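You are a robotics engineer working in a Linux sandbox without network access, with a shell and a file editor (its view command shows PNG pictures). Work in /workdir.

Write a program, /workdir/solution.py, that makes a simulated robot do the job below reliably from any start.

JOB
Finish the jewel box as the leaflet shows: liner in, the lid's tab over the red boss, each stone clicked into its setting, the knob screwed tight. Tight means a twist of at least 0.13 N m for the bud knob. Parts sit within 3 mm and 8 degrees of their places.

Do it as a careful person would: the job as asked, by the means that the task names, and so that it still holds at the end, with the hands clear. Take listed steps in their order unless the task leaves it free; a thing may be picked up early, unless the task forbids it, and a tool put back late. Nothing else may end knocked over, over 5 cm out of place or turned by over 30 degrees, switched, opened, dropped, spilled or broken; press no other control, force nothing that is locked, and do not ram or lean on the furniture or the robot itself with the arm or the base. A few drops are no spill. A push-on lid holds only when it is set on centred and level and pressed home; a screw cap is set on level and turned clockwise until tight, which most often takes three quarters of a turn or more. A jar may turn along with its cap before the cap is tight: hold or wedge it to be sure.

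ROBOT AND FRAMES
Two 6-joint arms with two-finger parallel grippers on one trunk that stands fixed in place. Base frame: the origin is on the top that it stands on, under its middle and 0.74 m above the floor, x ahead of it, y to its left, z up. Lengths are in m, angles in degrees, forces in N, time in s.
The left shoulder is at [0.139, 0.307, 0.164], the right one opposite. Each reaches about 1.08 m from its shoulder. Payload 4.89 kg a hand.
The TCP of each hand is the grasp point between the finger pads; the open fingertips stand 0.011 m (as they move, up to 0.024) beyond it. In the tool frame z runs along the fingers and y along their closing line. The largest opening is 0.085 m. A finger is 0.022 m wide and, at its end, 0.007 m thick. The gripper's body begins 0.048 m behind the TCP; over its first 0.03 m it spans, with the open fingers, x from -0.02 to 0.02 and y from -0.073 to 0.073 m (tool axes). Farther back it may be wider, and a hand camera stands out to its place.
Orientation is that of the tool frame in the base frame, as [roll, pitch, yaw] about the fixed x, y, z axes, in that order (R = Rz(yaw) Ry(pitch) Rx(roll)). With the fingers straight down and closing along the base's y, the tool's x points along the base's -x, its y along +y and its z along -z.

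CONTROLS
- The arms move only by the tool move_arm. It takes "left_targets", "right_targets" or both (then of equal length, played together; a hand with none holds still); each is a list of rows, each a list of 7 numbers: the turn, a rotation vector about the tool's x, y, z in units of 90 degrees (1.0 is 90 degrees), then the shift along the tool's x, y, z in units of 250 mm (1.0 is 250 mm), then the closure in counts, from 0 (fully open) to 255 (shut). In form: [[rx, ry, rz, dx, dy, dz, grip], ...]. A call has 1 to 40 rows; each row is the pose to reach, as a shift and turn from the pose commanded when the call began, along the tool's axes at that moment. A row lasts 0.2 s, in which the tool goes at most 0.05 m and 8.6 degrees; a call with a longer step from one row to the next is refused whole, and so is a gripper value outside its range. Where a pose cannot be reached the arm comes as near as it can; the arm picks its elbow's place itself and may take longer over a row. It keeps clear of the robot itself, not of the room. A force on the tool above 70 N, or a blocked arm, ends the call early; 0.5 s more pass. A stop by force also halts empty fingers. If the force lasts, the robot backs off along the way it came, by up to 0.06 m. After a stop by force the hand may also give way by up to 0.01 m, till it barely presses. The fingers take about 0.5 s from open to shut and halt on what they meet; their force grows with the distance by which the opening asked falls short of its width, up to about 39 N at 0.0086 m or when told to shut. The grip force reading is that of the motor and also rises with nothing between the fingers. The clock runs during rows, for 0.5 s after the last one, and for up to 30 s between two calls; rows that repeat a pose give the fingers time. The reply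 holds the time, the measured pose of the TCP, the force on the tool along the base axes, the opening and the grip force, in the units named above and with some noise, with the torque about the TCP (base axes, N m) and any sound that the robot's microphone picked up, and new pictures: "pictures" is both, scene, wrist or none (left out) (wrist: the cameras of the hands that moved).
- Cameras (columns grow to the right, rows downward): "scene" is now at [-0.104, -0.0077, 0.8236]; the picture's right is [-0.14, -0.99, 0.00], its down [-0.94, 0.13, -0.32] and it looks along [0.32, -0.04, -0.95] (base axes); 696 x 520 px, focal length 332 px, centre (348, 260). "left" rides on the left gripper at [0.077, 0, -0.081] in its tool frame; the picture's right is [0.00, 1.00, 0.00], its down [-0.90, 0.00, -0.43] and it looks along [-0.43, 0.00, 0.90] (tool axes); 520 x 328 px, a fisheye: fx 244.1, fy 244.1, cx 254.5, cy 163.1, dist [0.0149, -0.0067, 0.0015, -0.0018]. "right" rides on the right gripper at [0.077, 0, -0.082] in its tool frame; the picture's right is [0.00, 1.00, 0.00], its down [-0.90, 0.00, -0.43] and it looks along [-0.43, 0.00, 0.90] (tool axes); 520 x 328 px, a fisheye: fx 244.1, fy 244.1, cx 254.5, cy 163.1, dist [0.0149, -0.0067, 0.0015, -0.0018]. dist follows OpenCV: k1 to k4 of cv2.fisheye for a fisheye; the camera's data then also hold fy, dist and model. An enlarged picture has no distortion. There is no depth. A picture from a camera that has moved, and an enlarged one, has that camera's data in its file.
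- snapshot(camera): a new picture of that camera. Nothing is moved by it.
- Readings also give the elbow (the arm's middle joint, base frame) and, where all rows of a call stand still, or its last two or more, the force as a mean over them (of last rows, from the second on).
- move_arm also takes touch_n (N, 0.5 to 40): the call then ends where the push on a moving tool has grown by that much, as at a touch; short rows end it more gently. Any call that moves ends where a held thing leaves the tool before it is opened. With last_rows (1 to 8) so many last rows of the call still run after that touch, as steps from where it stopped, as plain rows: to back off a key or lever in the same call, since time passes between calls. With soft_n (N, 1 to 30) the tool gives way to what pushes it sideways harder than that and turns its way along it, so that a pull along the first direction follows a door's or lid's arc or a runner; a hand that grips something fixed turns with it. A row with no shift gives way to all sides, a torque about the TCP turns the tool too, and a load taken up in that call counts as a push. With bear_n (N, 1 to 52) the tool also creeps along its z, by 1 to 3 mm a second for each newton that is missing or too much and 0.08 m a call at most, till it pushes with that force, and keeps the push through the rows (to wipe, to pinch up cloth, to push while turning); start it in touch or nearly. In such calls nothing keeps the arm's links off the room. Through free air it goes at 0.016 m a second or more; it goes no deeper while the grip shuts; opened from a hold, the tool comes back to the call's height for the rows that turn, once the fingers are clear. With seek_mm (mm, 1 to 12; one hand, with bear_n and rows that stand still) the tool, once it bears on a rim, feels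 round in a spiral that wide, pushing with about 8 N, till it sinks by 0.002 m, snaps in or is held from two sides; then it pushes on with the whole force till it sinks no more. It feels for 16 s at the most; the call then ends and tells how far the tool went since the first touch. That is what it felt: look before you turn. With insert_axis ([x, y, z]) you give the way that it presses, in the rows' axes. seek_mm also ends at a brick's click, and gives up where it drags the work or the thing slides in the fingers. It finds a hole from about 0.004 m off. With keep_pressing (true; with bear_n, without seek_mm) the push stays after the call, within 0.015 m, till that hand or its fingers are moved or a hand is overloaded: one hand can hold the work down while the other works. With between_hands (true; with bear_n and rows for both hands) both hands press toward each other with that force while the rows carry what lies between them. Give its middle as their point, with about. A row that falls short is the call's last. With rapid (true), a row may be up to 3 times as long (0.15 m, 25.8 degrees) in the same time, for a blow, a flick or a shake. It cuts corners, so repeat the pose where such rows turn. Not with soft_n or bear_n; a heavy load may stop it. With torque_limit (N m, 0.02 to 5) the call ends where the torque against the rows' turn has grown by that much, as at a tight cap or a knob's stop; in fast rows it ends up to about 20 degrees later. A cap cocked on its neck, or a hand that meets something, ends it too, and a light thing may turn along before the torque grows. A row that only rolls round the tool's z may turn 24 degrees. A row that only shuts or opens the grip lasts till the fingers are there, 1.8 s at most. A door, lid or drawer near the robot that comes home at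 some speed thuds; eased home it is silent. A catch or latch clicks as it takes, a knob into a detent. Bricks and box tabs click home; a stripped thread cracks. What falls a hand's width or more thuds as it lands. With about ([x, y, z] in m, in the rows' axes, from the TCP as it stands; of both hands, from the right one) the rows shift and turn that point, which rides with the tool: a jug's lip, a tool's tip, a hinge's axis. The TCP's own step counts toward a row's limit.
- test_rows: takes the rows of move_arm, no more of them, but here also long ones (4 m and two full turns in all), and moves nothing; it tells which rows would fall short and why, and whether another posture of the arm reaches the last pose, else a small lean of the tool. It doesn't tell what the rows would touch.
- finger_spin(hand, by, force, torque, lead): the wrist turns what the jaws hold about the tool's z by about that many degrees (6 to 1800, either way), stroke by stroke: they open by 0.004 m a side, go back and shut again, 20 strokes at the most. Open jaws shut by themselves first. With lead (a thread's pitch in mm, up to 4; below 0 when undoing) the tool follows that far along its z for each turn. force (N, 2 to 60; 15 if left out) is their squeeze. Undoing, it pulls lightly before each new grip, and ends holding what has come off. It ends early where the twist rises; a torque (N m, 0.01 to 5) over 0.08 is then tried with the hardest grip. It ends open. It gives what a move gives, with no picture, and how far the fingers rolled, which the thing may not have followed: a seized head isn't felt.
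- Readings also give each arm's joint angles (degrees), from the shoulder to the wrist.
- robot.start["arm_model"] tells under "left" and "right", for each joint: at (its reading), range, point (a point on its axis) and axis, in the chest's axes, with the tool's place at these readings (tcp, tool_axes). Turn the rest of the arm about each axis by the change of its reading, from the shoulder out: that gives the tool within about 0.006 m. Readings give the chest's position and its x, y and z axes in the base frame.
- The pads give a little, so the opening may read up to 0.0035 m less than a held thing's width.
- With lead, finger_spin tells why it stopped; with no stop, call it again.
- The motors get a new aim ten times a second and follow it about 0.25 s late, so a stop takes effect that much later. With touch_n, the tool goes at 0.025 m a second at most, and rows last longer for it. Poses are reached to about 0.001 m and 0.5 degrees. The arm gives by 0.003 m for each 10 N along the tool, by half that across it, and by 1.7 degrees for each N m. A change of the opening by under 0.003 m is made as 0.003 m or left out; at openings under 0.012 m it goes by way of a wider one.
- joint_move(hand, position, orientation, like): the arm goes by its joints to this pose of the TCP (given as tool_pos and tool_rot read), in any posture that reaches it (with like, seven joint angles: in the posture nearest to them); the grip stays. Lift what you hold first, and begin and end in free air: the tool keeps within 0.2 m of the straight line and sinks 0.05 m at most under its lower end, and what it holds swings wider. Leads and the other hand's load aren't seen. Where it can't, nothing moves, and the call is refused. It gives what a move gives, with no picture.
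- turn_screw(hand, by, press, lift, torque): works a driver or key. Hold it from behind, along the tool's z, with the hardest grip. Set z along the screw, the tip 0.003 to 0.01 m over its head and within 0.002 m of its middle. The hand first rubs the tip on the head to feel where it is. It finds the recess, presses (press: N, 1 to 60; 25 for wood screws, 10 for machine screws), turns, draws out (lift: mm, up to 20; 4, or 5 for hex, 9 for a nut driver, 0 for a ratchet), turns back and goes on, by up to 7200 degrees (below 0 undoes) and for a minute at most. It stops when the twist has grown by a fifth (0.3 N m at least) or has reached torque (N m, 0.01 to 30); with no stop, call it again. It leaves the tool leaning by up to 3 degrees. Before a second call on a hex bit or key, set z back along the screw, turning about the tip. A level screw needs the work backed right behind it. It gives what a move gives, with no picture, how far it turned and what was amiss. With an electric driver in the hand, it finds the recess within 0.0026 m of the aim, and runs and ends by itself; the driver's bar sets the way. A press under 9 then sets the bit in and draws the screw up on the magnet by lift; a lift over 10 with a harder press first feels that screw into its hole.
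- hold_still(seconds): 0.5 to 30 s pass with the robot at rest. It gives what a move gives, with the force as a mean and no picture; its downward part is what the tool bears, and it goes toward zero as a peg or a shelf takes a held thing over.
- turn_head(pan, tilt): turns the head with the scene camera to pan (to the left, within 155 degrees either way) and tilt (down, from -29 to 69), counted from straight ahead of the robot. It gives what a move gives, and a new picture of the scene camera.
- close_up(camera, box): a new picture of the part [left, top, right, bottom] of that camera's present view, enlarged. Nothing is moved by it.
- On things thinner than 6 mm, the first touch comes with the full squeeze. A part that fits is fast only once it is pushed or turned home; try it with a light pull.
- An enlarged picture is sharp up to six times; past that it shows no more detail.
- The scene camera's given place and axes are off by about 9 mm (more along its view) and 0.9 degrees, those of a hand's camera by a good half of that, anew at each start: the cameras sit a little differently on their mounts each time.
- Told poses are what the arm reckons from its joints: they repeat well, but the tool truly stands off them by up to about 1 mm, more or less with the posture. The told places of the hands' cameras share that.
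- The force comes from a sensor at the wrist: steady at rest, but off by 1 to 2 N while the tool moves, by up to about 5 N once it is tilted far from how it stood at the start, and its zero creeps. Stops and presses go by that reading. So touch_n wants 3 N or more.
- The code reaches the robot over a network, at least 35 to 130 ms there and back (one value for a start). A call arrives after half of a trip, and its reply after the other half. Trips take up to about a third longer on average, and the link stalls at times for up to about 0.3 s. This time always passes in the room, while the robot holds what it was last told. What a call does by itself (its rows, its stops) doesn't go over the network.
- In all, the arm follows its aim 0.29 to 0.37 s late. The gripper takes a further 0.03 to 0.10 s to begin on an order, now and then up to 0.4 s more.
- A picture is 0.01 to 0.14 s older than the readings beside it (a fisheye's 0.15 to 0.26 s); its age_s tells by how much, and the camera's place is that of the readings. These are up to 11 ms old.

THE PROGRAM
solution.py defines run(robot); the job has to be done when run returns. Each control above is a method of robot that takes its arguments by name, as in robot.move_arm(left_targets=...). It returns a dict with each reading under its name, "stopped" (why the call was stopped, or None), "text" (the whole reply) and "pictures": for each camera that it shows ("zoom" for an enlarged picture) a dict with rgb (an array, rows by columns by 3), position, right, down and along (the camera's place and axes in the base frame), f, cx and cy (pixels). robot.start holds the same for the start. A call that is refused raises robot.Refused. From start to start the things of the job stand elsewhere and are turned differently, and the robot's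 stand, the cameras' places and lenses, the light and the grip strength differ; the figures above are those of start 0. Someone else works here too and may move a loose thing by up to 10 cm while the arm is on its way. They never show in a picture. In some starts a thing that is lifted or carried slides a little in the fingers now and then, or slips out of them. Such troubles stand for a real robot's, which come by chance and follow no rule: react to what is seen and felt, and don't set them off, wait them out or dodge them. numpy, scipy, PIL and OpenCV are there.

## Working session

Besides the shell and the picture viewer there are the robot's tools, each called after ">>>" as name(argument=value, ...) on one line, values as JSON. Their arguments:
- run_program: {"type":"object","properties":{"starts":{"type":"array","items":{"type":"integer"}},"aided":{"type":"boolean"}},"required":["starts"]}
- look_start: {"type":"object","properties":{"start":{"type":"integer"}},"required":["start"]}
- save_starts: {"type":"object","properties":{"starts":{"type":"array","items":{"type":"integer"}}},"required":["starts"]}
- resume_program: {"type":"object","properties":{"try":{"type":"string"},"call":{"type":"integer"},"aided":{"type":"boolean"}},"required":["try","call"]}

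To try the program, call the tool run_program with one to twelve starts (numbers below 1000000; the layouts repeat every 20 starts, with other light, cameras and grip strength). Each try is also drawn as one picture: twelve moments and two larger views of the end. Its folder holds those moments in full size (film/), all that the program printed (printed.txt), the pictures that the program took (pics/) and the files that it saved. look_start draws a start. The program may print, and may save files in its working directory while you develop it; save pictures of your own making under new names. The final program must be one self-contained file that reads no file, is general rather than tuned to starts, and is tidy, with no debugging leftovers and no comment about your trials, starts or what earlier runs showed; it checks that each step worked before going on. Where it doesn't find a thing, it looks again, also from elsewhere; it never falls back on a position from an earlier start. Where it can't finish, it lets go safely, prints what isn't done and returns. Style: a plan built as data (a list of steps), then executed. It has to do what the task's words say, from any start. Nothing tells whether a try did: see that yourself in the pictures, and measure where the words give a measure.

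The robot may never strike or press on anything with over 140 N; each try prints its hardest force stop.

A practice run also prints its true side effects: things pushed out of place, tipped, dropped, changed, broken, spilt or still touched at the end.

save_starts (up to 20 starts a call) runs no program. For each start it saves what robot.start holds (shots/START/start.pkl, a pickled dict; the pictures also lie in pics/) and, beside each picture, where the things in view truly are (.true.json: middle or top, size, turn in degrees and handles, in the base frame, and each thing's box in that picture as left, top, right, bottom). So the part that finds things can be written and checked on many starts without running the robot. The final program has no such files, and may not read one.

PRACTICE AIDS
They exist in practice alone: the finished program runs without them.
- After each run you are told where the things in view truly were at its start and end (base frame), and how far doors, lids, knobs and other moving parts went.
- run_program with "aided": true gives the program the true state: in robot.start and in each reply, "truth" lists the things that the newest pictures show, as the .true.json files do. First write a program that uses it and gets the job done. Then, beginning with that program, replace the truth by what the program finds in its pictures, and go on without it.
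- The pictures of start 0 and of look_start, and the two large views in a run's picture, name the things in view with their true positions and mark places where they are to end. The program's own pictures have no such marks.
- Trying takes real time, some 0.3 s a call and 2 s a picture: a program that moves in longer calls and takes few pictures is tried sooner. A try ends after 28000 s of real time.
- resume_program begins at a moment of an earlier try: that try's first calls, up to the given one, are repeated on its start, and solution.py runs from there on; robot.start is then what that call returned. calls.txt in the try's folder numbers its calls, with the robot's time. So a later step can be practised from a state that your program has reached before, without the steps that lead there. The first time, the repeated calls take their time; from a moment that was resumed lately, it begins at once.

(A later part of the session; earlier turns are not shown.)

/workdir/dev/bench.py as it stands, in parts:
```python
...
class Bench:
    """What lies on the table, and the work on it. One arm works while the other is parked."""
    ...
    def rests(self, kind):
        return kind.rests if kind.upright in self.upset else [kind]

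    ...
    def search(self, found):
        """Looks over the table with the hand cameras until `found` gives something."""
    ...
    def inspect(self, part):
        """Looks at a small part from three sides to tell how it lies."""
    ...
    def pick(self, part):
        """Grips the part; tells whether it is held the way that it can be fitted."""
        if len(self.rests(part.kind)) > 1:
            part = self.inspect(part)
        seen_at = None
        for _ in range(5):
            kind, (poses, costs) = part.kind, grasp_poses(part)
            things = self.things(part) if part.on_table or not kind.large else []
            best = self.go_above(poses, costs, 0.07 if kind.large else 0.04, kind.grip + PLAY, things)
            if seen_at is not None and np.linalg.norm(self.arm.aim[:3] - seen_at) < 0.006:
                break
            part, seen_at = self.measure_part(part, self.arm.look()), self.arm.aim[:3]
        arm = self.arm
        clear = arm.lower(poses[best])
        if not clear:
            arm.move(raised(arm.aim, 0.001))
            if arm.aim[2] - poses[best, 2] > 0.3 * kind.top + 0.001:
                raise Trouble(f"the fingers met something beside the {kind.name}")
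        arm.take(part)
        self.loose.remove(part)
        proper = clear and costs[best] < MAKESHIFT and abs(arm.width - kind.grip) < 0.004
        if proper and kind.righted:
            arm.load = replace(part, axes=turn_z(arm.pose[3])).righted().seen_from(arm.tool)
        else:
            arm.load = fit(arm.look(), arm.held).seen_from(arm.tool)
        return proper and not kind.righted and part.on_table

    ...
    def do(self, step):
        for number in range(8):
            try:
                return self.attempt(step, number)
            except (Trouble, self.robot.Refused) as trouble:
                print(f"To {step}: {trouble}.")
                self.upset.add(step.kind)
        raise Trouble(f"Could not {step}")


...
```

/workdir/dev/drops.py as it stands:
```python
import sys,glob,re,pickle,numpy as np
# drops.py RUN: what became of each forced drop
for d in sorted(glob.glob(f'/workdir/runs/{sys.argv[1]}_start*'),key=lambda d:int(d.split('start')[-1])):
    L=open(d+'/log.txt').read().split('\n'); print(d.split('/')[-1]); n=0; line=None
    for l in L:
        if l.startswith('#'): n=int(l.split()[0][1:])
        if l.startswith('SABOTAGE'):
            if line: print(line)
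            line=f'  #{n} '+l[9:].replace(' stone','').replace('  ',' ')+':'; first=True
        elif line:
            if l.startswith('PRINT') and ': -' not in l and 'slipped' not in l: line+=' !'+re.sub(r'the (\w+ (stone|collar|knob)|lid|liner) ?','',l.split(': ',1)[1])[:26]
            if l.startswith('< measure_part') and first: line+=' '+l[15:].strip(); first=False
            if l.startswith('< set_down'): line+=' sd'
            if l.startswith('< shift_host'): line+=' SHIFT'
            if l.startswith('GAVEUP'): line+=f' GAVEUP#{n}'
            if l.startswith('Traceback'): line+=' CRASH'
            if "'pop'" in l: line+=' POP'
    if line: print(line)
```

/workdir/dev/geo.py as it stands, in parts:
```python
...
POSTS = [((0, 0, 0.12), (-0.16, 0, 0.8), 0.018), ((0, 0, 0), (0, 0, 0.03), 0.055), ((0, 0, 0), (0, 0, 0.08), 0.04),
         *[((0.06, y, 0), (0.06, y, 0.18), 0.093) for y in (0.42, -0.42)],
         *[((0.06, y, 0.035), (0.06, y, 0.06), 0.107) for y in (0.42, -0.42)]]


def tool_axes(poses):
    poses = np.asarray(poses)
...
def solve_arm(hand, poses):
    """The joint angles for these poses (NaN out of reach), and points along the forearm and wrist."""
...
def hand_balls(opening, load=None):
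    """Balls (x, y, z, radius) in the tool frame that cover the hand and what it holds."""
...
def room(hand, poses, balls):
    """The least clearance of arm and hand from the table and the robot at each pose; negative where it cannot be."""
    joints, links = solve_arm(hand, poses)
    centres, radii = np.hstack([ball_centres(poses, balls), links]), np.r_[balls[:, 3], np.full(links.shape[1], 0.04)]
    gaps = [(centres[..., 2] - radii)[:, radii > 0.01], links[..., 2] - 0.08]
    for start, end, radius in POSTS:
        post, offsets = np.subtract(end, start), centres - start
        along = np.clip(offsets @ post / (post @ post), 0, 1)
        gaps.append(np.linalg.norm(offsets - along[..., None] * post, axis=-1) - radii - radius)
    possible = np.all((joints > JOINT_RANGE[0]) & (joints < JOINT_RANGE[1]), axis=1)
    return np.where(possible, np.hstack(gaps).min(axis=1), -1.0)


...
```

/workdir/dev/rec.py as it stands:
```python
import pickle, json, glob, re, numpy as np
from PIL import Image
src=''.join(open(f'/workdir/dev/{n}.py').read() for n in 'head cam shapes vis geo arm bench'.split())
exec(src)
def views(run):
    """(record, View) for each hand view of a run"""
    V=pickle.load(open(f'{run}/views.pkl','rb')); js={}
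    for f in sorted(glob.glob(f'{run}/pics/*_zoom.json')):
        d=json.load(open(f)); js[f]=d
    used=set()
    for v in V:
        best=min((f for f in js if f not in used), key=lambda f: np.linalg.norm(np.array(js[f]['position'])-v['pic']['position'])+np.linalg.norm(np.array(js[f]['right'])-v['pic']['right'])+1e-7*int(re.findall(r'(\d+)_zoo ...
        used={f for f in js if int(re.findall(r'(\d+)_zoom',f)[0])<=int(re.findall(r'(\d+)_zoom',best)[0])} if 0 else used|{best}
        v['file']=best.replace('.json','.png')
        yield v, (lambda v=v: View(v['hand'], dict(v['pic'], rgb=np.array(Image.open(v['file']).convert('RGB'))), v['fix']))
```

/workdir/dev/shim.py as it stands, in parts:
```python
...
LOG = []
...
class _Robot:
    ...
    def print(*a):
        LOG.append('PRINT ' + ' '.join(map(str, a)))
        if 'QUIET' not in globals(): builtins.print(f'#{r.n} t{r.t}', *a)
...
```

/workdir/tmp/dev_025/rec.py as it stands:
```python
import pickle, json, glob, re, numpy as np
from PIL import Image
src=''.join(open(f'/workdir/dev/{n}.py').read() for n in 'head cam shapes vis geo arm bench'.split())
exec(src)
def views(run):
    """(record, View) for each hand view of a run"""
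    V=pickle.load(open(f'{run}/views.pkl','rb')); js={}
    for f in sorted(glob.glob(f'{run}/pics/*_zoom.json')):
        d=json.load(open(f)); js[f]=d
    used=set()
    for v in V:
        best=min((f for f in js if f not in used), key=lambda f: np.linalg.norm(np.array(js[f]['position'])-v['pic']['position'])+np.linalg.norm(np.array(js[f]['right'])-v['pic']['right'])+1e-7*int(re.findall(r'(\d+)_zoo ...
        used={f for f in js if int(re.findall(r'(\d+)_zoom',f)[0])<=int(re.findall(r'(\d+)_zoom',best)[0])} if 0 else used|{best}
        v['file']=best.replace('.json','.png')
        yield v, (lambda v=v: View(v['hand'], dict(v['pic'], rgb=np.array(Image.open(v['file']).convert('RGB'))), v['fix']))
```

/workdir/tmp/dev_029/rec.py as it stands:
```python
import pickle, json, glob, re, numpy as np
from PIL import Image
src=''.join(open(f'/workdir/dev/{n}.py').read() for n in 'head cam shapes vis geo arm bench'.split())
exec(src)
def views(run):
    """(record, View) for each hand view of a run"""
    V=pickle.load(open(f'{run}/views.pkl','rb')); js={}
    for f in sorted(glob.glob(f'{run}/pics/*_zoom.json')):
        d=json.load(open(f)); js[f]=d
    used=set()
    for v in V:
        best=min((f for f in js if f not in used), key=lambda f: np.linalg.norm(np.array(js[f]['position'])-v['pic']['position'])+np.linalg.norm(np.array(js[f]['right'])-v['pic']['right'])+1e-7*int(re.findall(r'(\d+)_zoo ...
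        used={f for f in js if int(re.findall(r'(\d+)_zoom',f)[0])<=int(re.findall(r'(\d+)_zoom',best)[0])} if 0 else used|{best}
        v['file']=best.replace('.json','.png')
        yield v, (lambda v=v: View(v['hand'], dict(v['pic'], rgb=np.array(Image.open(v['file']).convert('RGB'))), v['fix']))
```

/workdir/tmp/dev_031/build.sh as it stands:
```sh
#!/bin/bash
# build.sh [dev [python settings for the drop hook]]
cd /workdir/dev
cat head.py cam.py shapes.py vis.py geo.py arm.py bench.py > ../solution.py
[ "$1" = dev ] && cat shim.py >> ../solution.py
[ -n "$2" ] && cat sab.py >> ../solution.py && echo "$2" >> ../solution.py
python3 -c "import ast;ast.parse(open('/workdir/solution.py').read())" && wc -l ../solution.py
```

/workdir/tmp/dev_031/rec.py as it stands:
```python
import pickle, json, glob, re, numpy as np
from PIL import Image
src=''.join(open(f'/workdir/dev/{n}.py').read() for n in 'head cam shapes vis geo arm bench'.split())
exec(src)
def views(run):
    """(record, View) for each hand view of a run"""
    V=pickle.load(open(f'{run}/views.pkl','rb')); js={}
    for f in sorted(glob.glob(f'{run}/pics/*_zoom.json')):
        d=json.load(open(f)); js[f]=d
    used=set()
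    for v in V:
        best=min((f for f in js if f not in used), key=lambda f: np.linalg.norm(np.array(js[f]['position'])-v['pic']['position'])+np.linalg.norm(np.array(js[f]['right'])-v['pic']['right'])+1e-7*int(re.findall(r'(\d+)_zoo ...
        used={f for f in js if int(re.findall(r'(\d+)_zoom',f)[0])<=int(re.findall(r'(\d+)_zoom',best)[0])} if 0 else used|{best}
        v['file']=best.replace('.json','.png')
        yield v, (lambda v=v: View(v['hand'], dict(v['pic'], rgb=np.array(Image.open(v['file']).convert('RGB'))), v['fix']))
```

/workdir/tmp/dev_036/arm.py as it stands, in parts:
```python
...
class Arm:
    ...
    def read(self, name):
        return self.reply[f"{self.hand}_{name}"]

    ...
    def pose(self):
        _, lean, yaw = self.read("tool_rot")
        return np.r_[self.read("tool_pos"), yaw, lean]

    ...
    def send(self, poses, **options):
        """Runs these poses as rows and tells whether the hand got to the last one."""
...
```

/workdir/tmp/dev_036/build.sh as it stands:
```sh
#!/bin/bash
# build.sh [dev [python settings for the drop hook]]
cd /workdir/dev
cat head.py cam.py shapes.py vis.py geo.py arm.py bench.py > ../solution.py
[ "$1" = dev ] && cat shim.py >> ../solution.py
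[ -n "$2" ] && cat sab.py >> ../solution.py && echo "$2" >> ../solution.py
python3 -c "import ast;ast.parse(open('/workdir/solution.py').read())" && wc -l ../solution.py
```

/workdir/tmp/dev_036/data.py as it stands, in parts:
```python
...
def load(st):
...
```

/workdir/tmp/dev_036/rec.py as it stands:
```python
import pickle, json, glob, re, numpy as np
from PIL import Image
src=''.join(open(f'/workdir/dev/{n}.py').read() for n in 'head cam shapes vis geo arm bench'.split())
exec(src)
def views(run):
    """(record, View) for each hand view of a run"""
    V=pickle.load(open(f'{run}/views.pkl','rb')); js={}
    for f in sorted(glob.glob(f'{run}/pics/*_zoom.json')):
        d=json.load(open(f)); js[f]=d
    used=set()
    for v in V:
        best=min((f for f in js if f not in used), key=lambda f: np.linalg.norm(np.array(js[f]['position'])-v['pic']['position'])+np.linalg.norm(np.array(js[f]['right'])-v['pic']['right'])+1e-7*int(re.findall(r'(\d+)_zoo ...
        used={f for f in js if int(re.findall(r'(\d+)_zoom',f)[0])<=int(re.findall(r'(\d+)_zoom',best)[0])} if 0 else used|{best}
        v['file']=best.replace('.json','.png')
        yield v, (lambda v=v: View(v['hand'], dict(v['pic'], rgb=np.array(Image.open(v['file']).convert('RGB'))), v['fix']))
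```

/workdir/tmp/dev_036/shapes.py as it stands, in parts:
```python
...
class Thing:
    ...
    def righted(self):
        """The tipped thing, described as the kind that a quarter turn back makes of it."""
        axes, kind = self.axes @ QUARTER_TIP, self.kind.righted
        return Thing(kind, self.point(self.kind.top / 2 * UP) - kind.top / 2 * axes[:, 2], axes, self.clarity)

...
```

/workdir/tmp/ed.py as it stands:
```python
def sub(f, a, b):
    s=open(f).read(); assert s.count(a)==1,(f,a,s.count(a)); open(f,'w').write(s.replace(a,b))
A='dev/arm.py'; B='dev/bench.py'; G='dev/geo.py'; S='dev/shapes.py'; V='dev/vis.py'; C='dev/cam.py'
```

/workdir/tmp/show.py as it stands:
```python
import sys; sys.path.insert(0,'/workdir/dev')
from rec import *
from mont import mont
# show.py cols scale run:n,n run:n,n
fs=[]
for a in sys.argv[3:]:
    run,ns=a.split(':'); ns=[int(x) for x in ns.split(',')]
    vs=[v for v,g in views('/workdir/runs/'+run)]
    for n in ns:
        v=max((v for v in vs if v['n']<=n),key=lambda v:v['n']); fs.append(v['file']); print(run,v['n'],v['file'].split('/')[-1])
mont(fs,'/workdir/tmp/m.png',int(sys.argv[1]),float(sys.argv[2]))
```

```bash
cd /workdir; awk '/^#/{n=substr($1,2)+0} n>=351 && n<=392' runs/037_start17/log.txt | grep -v "picture\|truth\|^>\|free_hand\|fetch\|^< \(measure_host\|find\)\|PRINT" | cut -c1-175 | head -22; python3 - <<'E'
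import pickle
V=pickle.load(open('/workdir/runs/037_start4/views.pkl','rb'))
for v in V:
    if 540<v['n']<615: print(v['n'],[(t['centre'],t['tilt']) for t in v['truth'] if 'coral' in t['name'] and t['centre'][1]<0])
E
python3 tmp/show.py 5 0.5 037_start4:555,559,563,567,572,599,603,607,611,616 > /dev/null
```

```text
#351 move_ l t428.0 6  [0.1358, -0.1293, 0.0687] [179.8, 25.3, 17.5] F[0.5, -0.8, 0.0] M-0.08 w0.0316   e[0.2, 0.4, 0.5]
#352 move_ l t429.1 2  [0.1356, -0.1294, 0.0687] [179.9, 25.3, 17.6] F[0.6, -0.7, 0.0] M-0.09 w0.0316   e[0.0, 0.3, 0.5]
< measure_part <turquoise/ [98.1, -141.4, -0.0] y17.6 c1.00> 
#355 move_ l t430.3 1  [0.1357, -0.1294, 0.0687] [179.9, 25.3, 17.6] F[0.6, -0.6, 0.1] M-0.08 w0.0316   e[0.2, 0.1, 0.5]
#356 move_ l t433.0 10 {'touch_n': 4} [0.1087, -0.1379, 0.0282] [179.9, 25.3, 17.6] F[0.9, -0.9, 0.5] M-0.09 w0.0316   e[-0.2, 0.1, 0.0]
#357 move_ l t434.7 2  [0.1087, -0.1379, 0.0282] [179.9, 25.3, 17.6] F[0.9, -0.7, 0.2] M-0.08 w0.0179   e[-0.2, 0.1, 0.0]
< pick False <turquoise [-8.0, 0.1, 25.2] y-0.2 c1.00>
#359 move_ l t439.6 20  [0.0644, -0.1542, 0.1084] [179.5, -64.8, 15.1] F[-2.2, 1.1, -0.1] M-0.15 w0.0179   e[-0.3, 0.1, -0.0]
#360 move_ l t440.8 2  [0.0765, -0.152, 0.0687] [179.6, -64.8, 15.1] F[-2.6, 1.1, -0.5] M-0.16 w0.0179 the arm was blocked; the commanded pose is now the measured one {'the le
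#361 move_ l t441.9 2  [0.0488, -0.159, 0.11] [179.5, -64.7, 15.6] F[-2.3, 1.2, -1.0] M-0.18 w0.0179   e[-0.7, 0.3, 1.3]
! set_down: the left hand was stopped on its way
#363 move_ l t443.2 3  [0.0593, -0.1659, 0.0879] [179.5, -64.8, 15.7] F[-2.3, 1.5, -0.5] M-0.2 w0.0179 the arm was blocked (hand on something outside); the commanded pose is {
#364 move_ l t444.3 2  [0.0399, -0.1706, 0.1159] [179.6, -64.8, 16.1] F[-1.8, 0.9, -0.4] M-0.14 w0.0179  {'left hand out of reach, approached as far as the arm can': "row 2 (r
! set_down: the left hand was stopped on its way
#366 move_ l t445.6 3  [0.046, -0.1985, 0.0846] [179.7, -65.0, 16.4] F[-2.0, 0.6, -0.4] M-0.11 w0.0179 the arm was blocked; the commanded pose is now the measured one {'the le
#367 move_ l t446.5 2  [0.0353, -0.2013, 0.1005] [179.6, -64.9, 16.5] F[-2.4, 1.0, -0.6] M-0.18 w0.0179  {'left hand out of reach, approached as far as the arm can': "row 1 (r
! set_down: the left hand was stopped on its way
#369 move_ l t448.1 3  [0.063, -0.2108, 0.0454] [179.7, -65.0, 15.9] F[-2.6, 0.9, 0.0] M-0.13 w0.0179   e[-0.0, -0.2, 0.1]
#370 move_ l t450.4 10 {'touch_n': 4} [0.0807, -0.2059, 0.0203] [179.6, -65.0, 16.0] F[-2.4, 0.1, 0.4] M-0.08 w0.0179 the force on the tool changed by as much as was asked; th
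#371 move_ l t451.7 2  [0.0819, -0.2054, 0.0202] [179.7, -65.0, 15.9] F[-2.5, 0.4, -0.2] M-0.07 w0.0374   e[1.2, 0.5, -0.1]
#372 move_ l t452.8 2  [0.0547, -0.213, 0.07] [179.8, -64.9, 15.8] F[-2.2, 1.0, -1.0] M-0.16 w0.0374   e[0.9, 0.6, -0.3]
#373 joint l t453.7 0  [0.0535, -0.2139, 0.0709] [179.7, -65.0, 16.4] F[-1.9, 0.9, -0.6] M-0.13 w0.0374  
550 [([0.156, -0.162, 0.008], 180)]
554 [([0.156, -0.162, 0.008], 180)]
558 [([0.156, -0.162, 0.008], 180)]
562 [([0.156, -0.162, 0.008], 180)]
566 [([0.156, -0.162, 0.008], 180)]
572 [([0.156, -0.162, 0.008], 180)]
576 [([0.1, -0.051, 0.103], 180)]
594 [([0.263, -0.06, 0.008], 180)]
598 [([0.263, -0.06, 0.008], 180)]
602 [([0.263, -0.06, 0.008], 180)]
606 [([0.263, -0.06, 0.008], 180)]
610 [([0.263, -0.06, 0.008], 180)]
```

View /workdir/tmp/m.png

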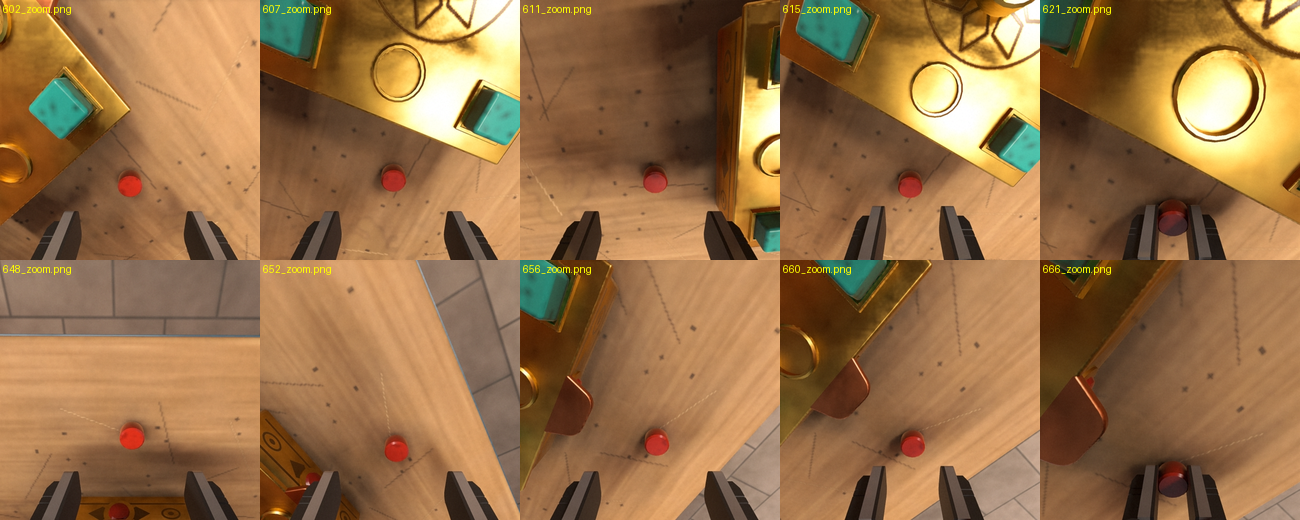

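```bash
cd /workdir; grep "^#36[0-7] " runs/037_start17/log.txt | cut -c110-520; python3 - <<'E'
import sys; sys.path.insert(0,'/workdir/dev')
from rec import *
P=np.array([[0.0644,-0.1542,0.1084,15.1,-64.8],[0.0765,-0.152,0.0687,15.1,-64.8],[0.0593,-0.1659,0.0879,15.7,-64.8],[0.046,-0.1985,0.0846,16.4,-65],[0.063,-0.2108,0.0454,15.9,-65],[0.0807,-0.2059,0.0203,16,-65]])
j,l=solve_arm('left',P); print(j.round(0)); print(room('left',P,hand_balls(0.018)).round(3)); print(l[1].round(3)[[6,8,9,10,11,15,16,20]])
E
grep -c "arm was blocked" runs/03[1-7]*/log.txt | grep -v ":0"
```

```text
m was blocked; the commanded pose is now the measured one {'the left wrist leant on something, up to 38 N': ''} e[-6.2, -2.4, 23.4]
, 0.3, 1.3]
m was blocked (hand on something outside); the commanded pose is {'the left wrist leant on something, up to 21 N': ''} e[-23.6, 4.1, 42.6]
ft hand out of reach, approached as far as the arm can': "row 2 (row 2: the arm would meet the robot's body; short by 0.015 m and 0.0 degrees)"} e[7.6, 2.9, -12.0]
m was blocked; the commanded pose is now the measured one {'the left wrist leant on something, up to 33 N': ''} e[-17.0, 11.9, 39.3]
ft hand out of reach, approached as far as the arm can': "row 1 (row 1: the arm would meet the robot's body; short by 0.005 m and 0.0 degrees)"} e[16.2, 5.1, -24.1]
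[[ 97.  37.  89.  88. 147. -47.]
 [ 95.  40.  92.  95. 148. -49.]
 [ 97.  40.  87.  88. 147. -46.]
 [ 97.  45.  78.  82. 146. -44.]
 [ 96.  48.  79.  88. 147. -46.]
 [ 95.  50.  81.  94. 148. -48.]]
[0.012 0.014 0.008 0.006 0.012 0.014]
[[ 0.019 -0.009  0.35 ]
 [ 0.014 -0.062  0.302]
 [ 0.011 -0.089  0.279]
 [ 0.009 -0.116  0.255]
 [ 0.006 -0.142  0.232]
 [-0.127 -0.129  0.232]
 [-0.126 -0.113  0.244]
 [-0.135 -0.209  0.172]]
runs/037_start17/log.txt:3
```

```bash
cd /workdir; python3 - <<'E'
import sys; sys.path.insert(0,'/workdir/dev')
from rec import *
def mast(hand,P):
    j,l=solve_arm(hand,P); s,e,r=POSTS[0]; post=np.subtract(e,s); off=l-s; al=np.clip(off@post/(post@post),0,1)
    d=np.linalg.norm(off-al[...,None]*post,axis=-1); return d.min(1),d.argmin(1),l[np.arange(len(P)),d.argmin(1)]
P=np.array([[0.0644,-0.1542,0.1084,15.1,-64.8],[0.0765,-0.152,0.0687,15.1,-64.8],[0.0593,-0.1659,0.0879,15.7,-64.8],[0.046,-0.1985,0.0846,16.4,-65],[0.063,-0.2108,0.0454,15.9,-65],[0.0807,-0.2059,0.0203,16,-65]])
for a in zip(*mast('left',P)): print(a[0].round(3),a[1],a[2].round(3))
# all end poses in natural runs
for pat in ('03[16]','037','029'):
  out=[]
  for f in glob.glob(f'/workdir/runs/{pat}_start*/log.txt'):
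    for h,hand in (('l','left'),('r','right')):
        P=[]
        for m in re.finditer(r'#\d+ move_ '+h+r' .*?\[([-\d., ]+)\] \[([-\d., ]+)\] F',open(f).read()):
            p=eval(m[1]); r=eval(m[2]); P.append([*p,r[2],r[1]])
        if P:
            P=np.array(P); d,i,_=mast(hand,P); k=np.nanargmin(d); out.append((round(d[k],3),int(i[k]),f.split('/')[3][4:],h,P[k].round(2).tolist()))
  for o in sorted(out)[:5]: print(pat,o)
E
grep -l "leant" runs/*/log.txt
```

```text
0.07 6 [ 0.011 -0.005  0.378]
0.072 6 [ 0.019 -0.009  0.35 ]
0.066 6 [ 0.008 -0.022  0.361]
0.064 5 [ 0.002 -0.025  0.369]
0.07 4 [ 0.015 -0.009  0.36 ]
0.077 4 [ 0.025 -0.01   0.346]
03[16] (np.float64(0.063), 16, 'start27', 'r', [0.13, 0.2, 0.07, -141.4, 25.1])
03[16] (np.float64(0.064), 20, 'start35', 'l', [-0.05, 0.06, 0.06, 159.1, 0.0])
03[16] (np.float64(0.065), 16, 'start30', 'r', [0.04, 0.16, 0.03, -0.2, -0.2])
03[16] (np.float64(0.066), 16, 'start28', 'r', [0.03, 0.17, 0.03, -0.3, -0.1])
03[16] (np.float64(0.068), 16, 'start31', 'r', [0.06, 0.14, 0.02, -11.3, 0.3])
037 (np.float64(0.06), 5, 'start17', 'l', [0.04, -0.2, 0.1, 16.5, -64.9])
037 (np.float64(0.061), 17, 'start10', 'r', [0.04, 0.06, 0.03, 33.1, -0.1])
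037 (np.float64(0.066), 16, 'start7', 'r', [0.06, 0.1, 0.03, -99.9, -0.2])
037 (np.float64(0.073), 16, 'start14', 'l', [-0.0, -0.16, 0.04, 30.0, -13.7])
037 (np.float64(0.074), 16, 'start7', 'l', [-0.03, -0.19, 0.15, 89.9, 0.0])
029 (np.float64(0.058), 16, 'start8', 'r', [0.15, 0.16, 0.07, -151.0, 25.1])
029 (np.float64(0.06), 16, 'start5', 'r', [0.08, 0.03, 0.07, 120.1, 24.9])
029 (np.float64(0.068), 16, 'start3', 'r', [0.03, 0.07, 0.03, 59.8, 14.2])
029 (np.float64(0.073), 16, 'start5', 'l', [0.04, -0.17, 0.04, 10.4, 0.0])
029 (np.float64(0.076), 20, 'start12', 'l', [-0.02, 0.11, 0.07, 41.1, -14.0])
runs/037_start17/log.txt
```

```bash
cd /workdir; sed -n '358,363p' runs/037_start17/calls.txt | cut -c1-120; cat dev/head.py dev/cam.py dev/shapes.py dev/vis.py dev/geo.py dev/arm.py dev/bench.py > solution.py; cat >> solution.py <<'E'

def run(robot):
    from PIL import Image
    arm = Arm(robot, 'left'); arm.opening = 0
    print(arm.read('joint angles'), arm.read('elbow'), solve_arm('left', arm.pose[None])[0].round(1))
    for k in range(8):
        ok = arm.send(np.array([arm.aim + [0.0023, 0.0006, -0.008, 0, 0]]))
        print(ok, arm.pose.round(3), arm.read('joint angles'), [k for k in arm.reply if 'leant' in k])
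        if not ok: break
    robot.close_up(camera='scene', box=[200, 160, 540, 440])
E
```

```text
358 434.9 s test_rows
359 439.6 s move_arm
360 440.8 s move_arm
361 441.9 s move_arm
362 442.1 s test_rows
363 443.2 s move_arm
```

>>> resume_program(try="037_start17", call=359)

```text
start 17: the program ran to its end; ended at 447 s after 9 calls; force stops 0; side effects: jb green1 is still touched; picture: runs/038_start17/film.png
truly, at the start (base frame, m): velvet liner middle [0.202, -0.242, 0.013], turned 113.0 degrees; jewel box lid middle [0.026, -0.158, 0.02], turned 90.0 degrees; lotus collar middle [0.14, 0.109, 0.004], turned 87.0 degrees; square turquoise stone middle [0.242, 0.169, 0.007], turned 36.0 degrees; square turquoise stone middle [0.261, 0.076, 0.007], turned 70.0 degrees; square turquoise stone middle [0.189, 0.106, 0.007], turned 93.0 degrees; square turquoise stone middle [0.165, 0.205, 0.007], turned 156.0 degrees; round coral stone middle [0.091, 0.279, 0.008], turned 99.0 degrees; round coral stone middle [0.04, 0.228, 0.008], turned 152.0 degrees; round lapis stone middle [0.241, 0.291, 0.008], turned 87.0 degrees; round lapis stone middle [0.222, 0.228, 0.008], turned 129.0 degrees; bud knob middle [-0.041, 0.222, 0.014], turned 118.0 degrees
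truly, at the end (base frame, m): jewel box lid middle [0.138, 0.001, 0.054], turned 90.0 degrees; lotus collar middle [0.14, 0.109, 0.004], turned 87.0 degrees; square turquoise stone middle [0.175, -0.044, 0.052], turned 0.0 degrees; square turquoise stone middle [0.102, -0.145, 0.033], turned 105.0 degrees; square turquoise stone middle [0.085, 0.046, 0.052], turned 179.0 degrees; square turquoise stone middle [0.175, 0.046, 0.052], turned -90.0 degrees; round coral stone middle [0.04, 0.228, 0.008], turned 152.0 degrees; round lapis stone middle [0.241, 0.291, 0.008], turned 87.0 degrees; round lapis stone middle [0.222, 0.228, 0.008], turned 129.0 degrees; bud knob middle [-0.041, 0.222, 0.014], turned 118.0 degrees; jewel box middle [0.131, 0.0, 0.02], turned 90.0 degrees; leaflet middle [-0.194, -0.046, 0.133], turned 86.0 degrees
[96.6, 36.7, 0.0, 89.6, 88.7, 147.5, -47.4] [0.024, 0.1679, 0.5051] [[ 96.5  36.8  89.2  88.  147.3 -47. ]]
True [  0.066  -0.154   0.1    15.2   -64.7  ] [96.4, 37.2, 0.0, 90.2, 90.1, 147.6, -47.7] []
True [  0.07   -0.153   0.093  15.1   -64.7  ] [96.1, 37.7, 0.0, 90.9, 91.6, 147.7, -48.2] []
True [  0.072  -0.152   0.084  15.1   -64.7  ] [95.9, 38.3, 0.0, 91.4, 93.0, 147.9, -48.5] []
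True [  0.074  -0.152   0.077  15.2   -64.7  ] [95.8, 38.8, 0.0, 91.8, 94.1, 147.9, -48.7] ['the left wrist leant on something, up to 12 N']
True [  0.076  -0.151   0.068  15.    -64.8  ] [95.6, 39.4, 0.0, 92.5, 95.6, 148.1, -49.0] ['the left wrist leant on something, up to 11 N']
True [ 7.80e-02 -1.50e-01  6.00e-02  1.51e+01 -6.48e+01] [95.4, 40.0, 0.0, 92.9, 97.0, 148.2, -49.3] []
True [ 8.10e-02 -1.50e-01  5.30e-02  1.52e+01 -6.47e+01] [95.1, 40.6, 0.0, 93.3, 98.3, 148.3, -49.6] ['the left wrist leant on something, up to 9 N']
True [ 8.40e-02 -1.50e-01  4.50e-02  1.51e+01 -6.47e+01] [94.9, 41.3, 0.0, 93.8, 99.7, 148.4, -50.0] ['the left wrist leant on something, up to 13 N']
```

```bash
cd /workdir; ls runs/038_start17/pics; python3 - <<'E'
import json,glob
seen={}
for f in sorted(glob.glob('/workdir/shots/*/pics/*.true.json'))+glob.glob('/workdir/start0/pics/*.true.json'):
    d=json.load(open(f)); d=d if isinstance(d,list) else d.get('things',d)
    for t in d:
        if not any(w in t['name'] for w in ('stone','collar','knob','liner','jewel')): seen.setdefault((f.split('/')[3],t['name']),t)
for k,t in list(seen.items())[:25]: print(k,{a:b for a,b in t.items() if a!='name'})
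import pickle
for f in sorted(glob.glob('/workdir/runs/*/views.pkl')):
    for v in pickle.load(open(f,'rb')):
        for t in v['truth'] or []:
            if not any(w in t['name'] for w in ('stone','collar','knob','liner','jewel')) and (k:=(int(f.split('start')[1].split('/')[0])%20,t['name'])) not in seen: seen[k]=t; print(k,{a:b for a,b in t.items() if a!='name'})
E
```

```text
411_zoom.json
411_zoom.png
(0, 'leaflet') {'centre': [-0.242, 0.027, 0.133], 'size': [0.42, 0.193, 0.265], 'yaw': 86.0, 'tilt': 0, 'foot_top_z': [0.0, 0.265]}
(0, 'hand bell') {'centre': [-0.26, -0.63, 0.068], 'size': [0.07, 0.067, 0.136], 'yaw': -95.0, 'tilt': 0, 'foot_top_z': [0.0, 0.136]}
(1, 'leaflet') {'centre': [-0.241, 0.011, 0.133], 'size': [0.42, 0.193, 0.265], 'yaw': 94.0, 'tilt': 0, 'foot_top_z': [0.0, 0.265]}
(10, 'leaflet') {'centre': [-0.217, -0.045, 0.133], 'size': [0.42, 0.193, 0.265], 'yaw': 90.0, 'tilt': 0, 'foot_top_z': [0.0, 0.265]}
(5, 'leaflet') {'centre': [-0.218, -0.021, 0.133], 'size': [0.42, 0.193, 0.265], 'yaw': 91.0, 'tilt': 0, 'foot_top_z': [0.0, 0.265]}
(9, 'leaflet') {'centre': [-0.218, 0.006, 0.133], 'size': [0.42, 0.193, 0.265], 'yaw': 97.0, 'tilt': 0, 'foot_top_z': [0.0, 0.265]}
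(2, 'leaflet') {'centre': [-0.243, -0.011, 0.133], 'size': [0.42, 0.193, 0.265], 'yaw': 94.0, 'tilt': 0, 'foot_top_z': [0.0, 0.265]}
(2, 'spouted pot') {'centre': [-0.276, 0.566, 0.067], 'size': [0.144, 0.106, 0.133], 'yaw': -165.0, 'tilt': 0, 'foot_top_z': [0.0, 0.133]}
(12, 'leaflet') {'centre': [-0.214, -0.004, 0.133], 'size': [0.42, 0.193, 0.265], 'yaw': 85.0, 'tilt': 0, 'foot_top_z': [0.0, 0.265]}
(13, 'leaflet') {'centre': [-0.176, -0.045, 0.133], 'size': [0.42, 0.193, 0.265], 'yaw': 89.0, 'tilt': 0, 'foot_top_z': [0.0, 0.265]}
(14, 'leaflet') {'centre': [-0.224, 0.103, 0.133], 'size': [0.42, 0.193, 0.265], 'yaw': 90.0, 'tilt': 0, 'foot_top_z': [0.0, 0.265]}
(14, 'spouted pot') {'centre': [-0.276, 0.616, 0.067], 'size': [0.144, 0.106, 0.133], 'yaw': -165.0, 'tilt': 0, 'foot_top_z': [0.0, 0.133]}
(14, 'hand bell') {'centre': [-0.26, -0.53, 0.068], 'size': [0.07, 0.067, 0.136], 'yaw': -95.0, 'tilt': 0, 'foot_top_z': [0.0, 0.136]}
(15, 'leaflet') {'centre': [-0.212, 0.051, 0.133], 'size': [0.42, 0.193, 0.265], 'yaw': 80.0, 'tilt': 0, 'foot_top_z': [0.0, 0.265]}
(15, 'hand bell') {'centre': [-0.26, -0.63, 0.068], 'size': [0.07, 0.067, 0.136], 'yaw': -95.0, 'tilt': 0, 'foot_top_z': [0.0, 0.136]}
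(15, 'spouted pot') {'centre': [-0.276, 0.516, 0.067], 'size': [0.144, 0.106, 0.133], 'yaw': -165.0, 'tilt': 0, 'foot_top_z': [0.0, 0.133]}
(16, 'leaflet') {'centre': [-0.193, -0.028, 0.133], 'size': [0.42, 0.193, 0.265], 'yaw': 95.0, 'tilt': 0, 'foot_top_z': [0.0, 0.265]}
(17, 'leaflet') {'centre': [-0.186, -0.046, 0.133], 'size': [0.42, 0.193, 0.265], 'yaw': 87.0, 'tilt': 0, 'foot_top_z': [0.0, 0.265]}
(18, 'leaflet') {'centre': [-0.233, 0.026, 0.133], 'size': [0.42, 0.193, 0.265], 'yaw': 87.0, 'tilt': 0, 'foot_top_z': [0.0, 0.265]}
(19, 'leaflet') {'centre': [-0.208, -0.029, 0.133], 'size': [0.42, 0.193, 0.265], 'yaw': 83.0, 'tilt': 0, 'foot_top_z': [0.0, 0.265]}
(12, 'spouted pot') {'centre': [-0.276, 0.516, 0.067], 'size': [0.144, 0.106, 0.133], 'yaw': -165.0, 'tilt': 0, 'foot_top_z': [0.0, 0.133]}
(18, 'hand bell') {'centre': [-0.26, -0.53, 0.068], 'size': [0.07, 0.067, 0.136], 'yaw': -95.0, 'tilt': 0, 'foot_top_z': [0.0, 0.136]}
(18, 'spouted pot') {'centre': [-0.276, 0.616, 0.067], 'size': [0.144, 0.106, 0.133], 'yaw': -165.0, 'tilt': 0, 'foot_top_z': [0.0, 0.133]}
(3, 'leaflet') {'centre': [-0.235, -0.044, 0.133], 'size': [0.42, 0.193, 0.265], 'yaw': 93.0, 'tilt': 0, 'foot_top_z': [0.0, 0.265]}
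(3, 'spouted pot') {'centre': [-0.276, 0.516, 0.067], 'size': [0.144, 0.106, 0.133], 'yaw': -165.0, 'tilt': 0, 'foot_top_z': [0.0, 0.133]}
(5, 'spouted pot') {'centre': [-0.276, 0.566, 0.067], 'size': [0.144, 0.106, 0.133], 'yaw': -165.0, 'tilt': 0, 'foot_top_z': [0.0, 0.133]}
(8, 'leaflet') {'centre': [-0.218, -0.049, 0.133], 'size': [0.42, 0.193, 0.265], 'yaw': 95.0, 'tilt': 0, 'foot_top_z': [0.0, 0.265]}
(4, 'leaflet') {'centre': [-0.205, -0.046, 0.133], 'size': [0.42, 0.193, 0.265], 'yaw': 90.0, 'tilt': 0, 'foot_top_z': [0.0, 0.265]}
(4, 'hand bell') {'centre': [-0.26, -0.63, 0.068], 'size': [0.07, 0.067, 0.136], 'yaw': -95.0, 'tilt': 0, 'foot_top_z': [0.0, 0.136]}
(4, 'spouted pot') {'centre': [-0.276, 0.516, 0.067], 'size': [0.144, 0.106, 0.133], 'yaw': -165.0, 'tilt': 0, 'foot_top_z': [0.0, 0.133]}
(7, 'leaflet') {'centre': [-0.224, -0.012, 0.133], 'size': [0.42, 0.193, 0.265], 'yaw': 81.0, 'tilt': 0, 'foot_top_z': [0.0, 0.265]}
(7, 'hand bell') {'centre': [-0.26, -0.58, 0.068], 'size': [0.07, 0.067, 0.136], 'yaw': -95.0, 'tilt': 0, 'foot_top_z': [0.0, 0.136]}
(7, 'spouted pot') {'centre': [-0.276, 0.566, 0.067], 'size': [0.144, 0.106, 0.133], 'yaw': -165.0, 'tilt': 0, 'foot_top_z': [0.0, 0.133]}
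```

```bash
cd /workdir; cp $(ls runs/038_start17/pics/*zoom.png | tail -1) tmp/m.png
```

```text
(no output)
```

View /workdir/tmp/m.png

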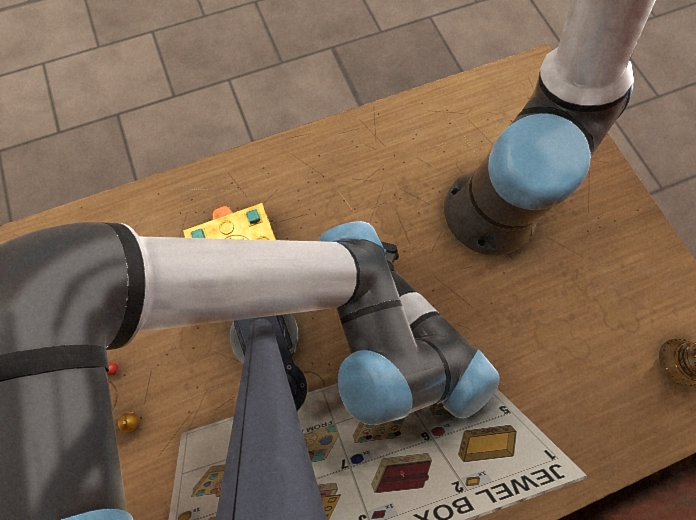

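```bash
cd /workdir; python3 - <<'E'
import glob,re,numpy as np
R={}
for f in glob.glob('runs/03[16]_start*/log.txt'):
    L=open(f).read().split('\n')
    for i,l in enumerate(L):
        if l.startswith('> press_home'):
            h=float(l.split()[-1]); k=l.split()[2].split('(')[0]; z=float(re.search(r'\[[-\d.]+, [-\d.]+, ([-\d.]+)\]',L[i-1])[1])
            R.setdefault(k,[]).append((round((z-h)*1e3,1),f.split('/')[1]))
for k,v in R.items():
    v.sort(); print(k,len(v),np.median([a for a,_ in v]),v[:1],v[-5:])
import collections
print(collections.Counter(re.sub('.*: the ','',l) for f in glob.glob('runs/03[16]_start*/log.txt') for l in open(f).read().split('\n') if l.startswith('PRINT') and ('slid' in l or 'slipped' in l)))
E
```

```text
liner 24 0.0 [(-0.2, '031_start20')] [(0.1, '036_start40'), (0.2, '031_start22'), (0.2, '031_start23'), (0.3, '036_start41'), (0.5, '036_start39')]
lid 23 0.0 [(-0.6, '036_start34')] [(1.7, '031_start21'), (2.2, '036_start33'), (2.9, '031_start29'), (3.7, '036_start40'), (4.3, '036_start32')]
turquoise 92 1.4 [(-0.0, '031_start31')] [(2.1, '036_start37'), (2.7, '031_start21'), (2.7, '031_start27'), (2.8, '031_start25'), (3.3, '031_start29')]
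coral 45 1.4 [(0.1, '031_start23')] [(1.7, '036_start33'), (1.7, '036_start38'), (1.7, '036_start42'), (1.8, '031_start21'), (3.0, '031_start29')]
lapis 44 1.5 [(-0.0, '036_start39')] [(1.7, '036_start43'), (1.8, '036_start43'), (2.2, '036_start40'), (2.8, '031_start29'), (3.0, '036_start39')]
lotus 23 -0.1 [(-0.5, '031_start25')] [(14.8, '036_start34'), (14.9, '036_start40'), (15.0, '031_start20'), (15.2, '031_start21'), (15.4, '036_start43')]
bud 22 0.2 [(-0.2, '031_start26')] [(0.4, '036_start32'), (0.5, '031_start20'), (0.5, '031_start30'), (0.6, '036_start38'), (0.6, '036_start42')]
Counter({'lid slid in the fingers.': 7, 'turquoise stone slid in the fingers.': 5, 'liner slid in the fingers.': 4, 'coral stone slid in the fingers.': 3, 'coral stone slipped out of the fingers.': 2, 'lapis stone slid in the fingers.': 2, 'lotus collar slipped out of the fingers.': 2, 'bud knob slipped out of the fingers.': 2, 'bud knob slid in the fingers.': 2, 'lotus collar slid in the fingers.': 1})
```

```bash
cd /workdir; python3 - <<'E'
exec(open('tmp/ed.py').read())
sub(G,'''0.107) for y in (0.42, -0.42)]]
''','''0.107) for y in (0.42, -0.42)]]
# The leaflet stands aslant behind the mast; arm and wrist keep in front of this plane (normal, offset).
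BACK = np.array([0.89, 0, 0.45]), -0.07
''')
sub(G,'''    gaps = [(centres[..., 2] - radii)[:, radii > 0.01], links[..., 2] - 0.08]
''','''    gaps = [(centres[..., 2] - radii)[:, radii > 0.01], links[..., 2] - 0.08,
            (centres @ BACK[0] - BACK[1] - radii)[:, radii > 0.02], links @ BACK[0] - BACK[1] - 0.06]
''')
sub(G,'''"""The least clearance of arm and hand from the table and the robot at each pose; negative where it cannot be."""''','''"""The least clearance of arm and hand from table, leaflet and robot at each pose; negative out of reach."""''')
sub(B,'''        if len(self.rests(part.kind)) > 1:
            part = self.inspect(part)
''','''        known_upside_down = part.clarity == 1 and part.kind in part.kind.rests[2:]
        if len(self.rests(part.kind)) > 1 and not known_upside_down:
            part = self.inspect(part)
''')
sub(B,'''        for number in range(8):
            try:''','''        for number in range(10):
            try:''')
E
cat >> dev/sab.py <<'E'
_inspect = Bench.inspect
def _inspect2(self, part):
    r = _inspect(self, part)
    T = [t for t in self.robot.truth or [] if np.linalg.norm(np.array(t['centre'][:2]) - r.at[:2]) < 0.015]
    LOG.append(f"TRUTH {0 if not r.kind.righted else 90 if not r.kind.righted.righted else 180}/{T[0]['tilt'] if T else '?'}")
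    return r
Bench.inspect = _inspect2
E
sed -i "s|            if l.startswith('< set_down'): line+=' sd'|&\n            if l.startswith('TRUTH'): line+=' '+l[6:]|" dev/drops.py
dev/build.sh dev "SEED=1; SHARE=(0.15,0.6); LEGS=[0]; PROB=dict(lotus=1,bud=1)
_p3 = Bench.put_in
def _p4(self, step):
    global SHARE, LEGS
    if step.kind is KNOB: SHARE, LEGS = (0.8, 1), [0, 1]
    return _p3(self, step)
Bench.put_in = _p4"
```

```text
1399 ../solution.py
```

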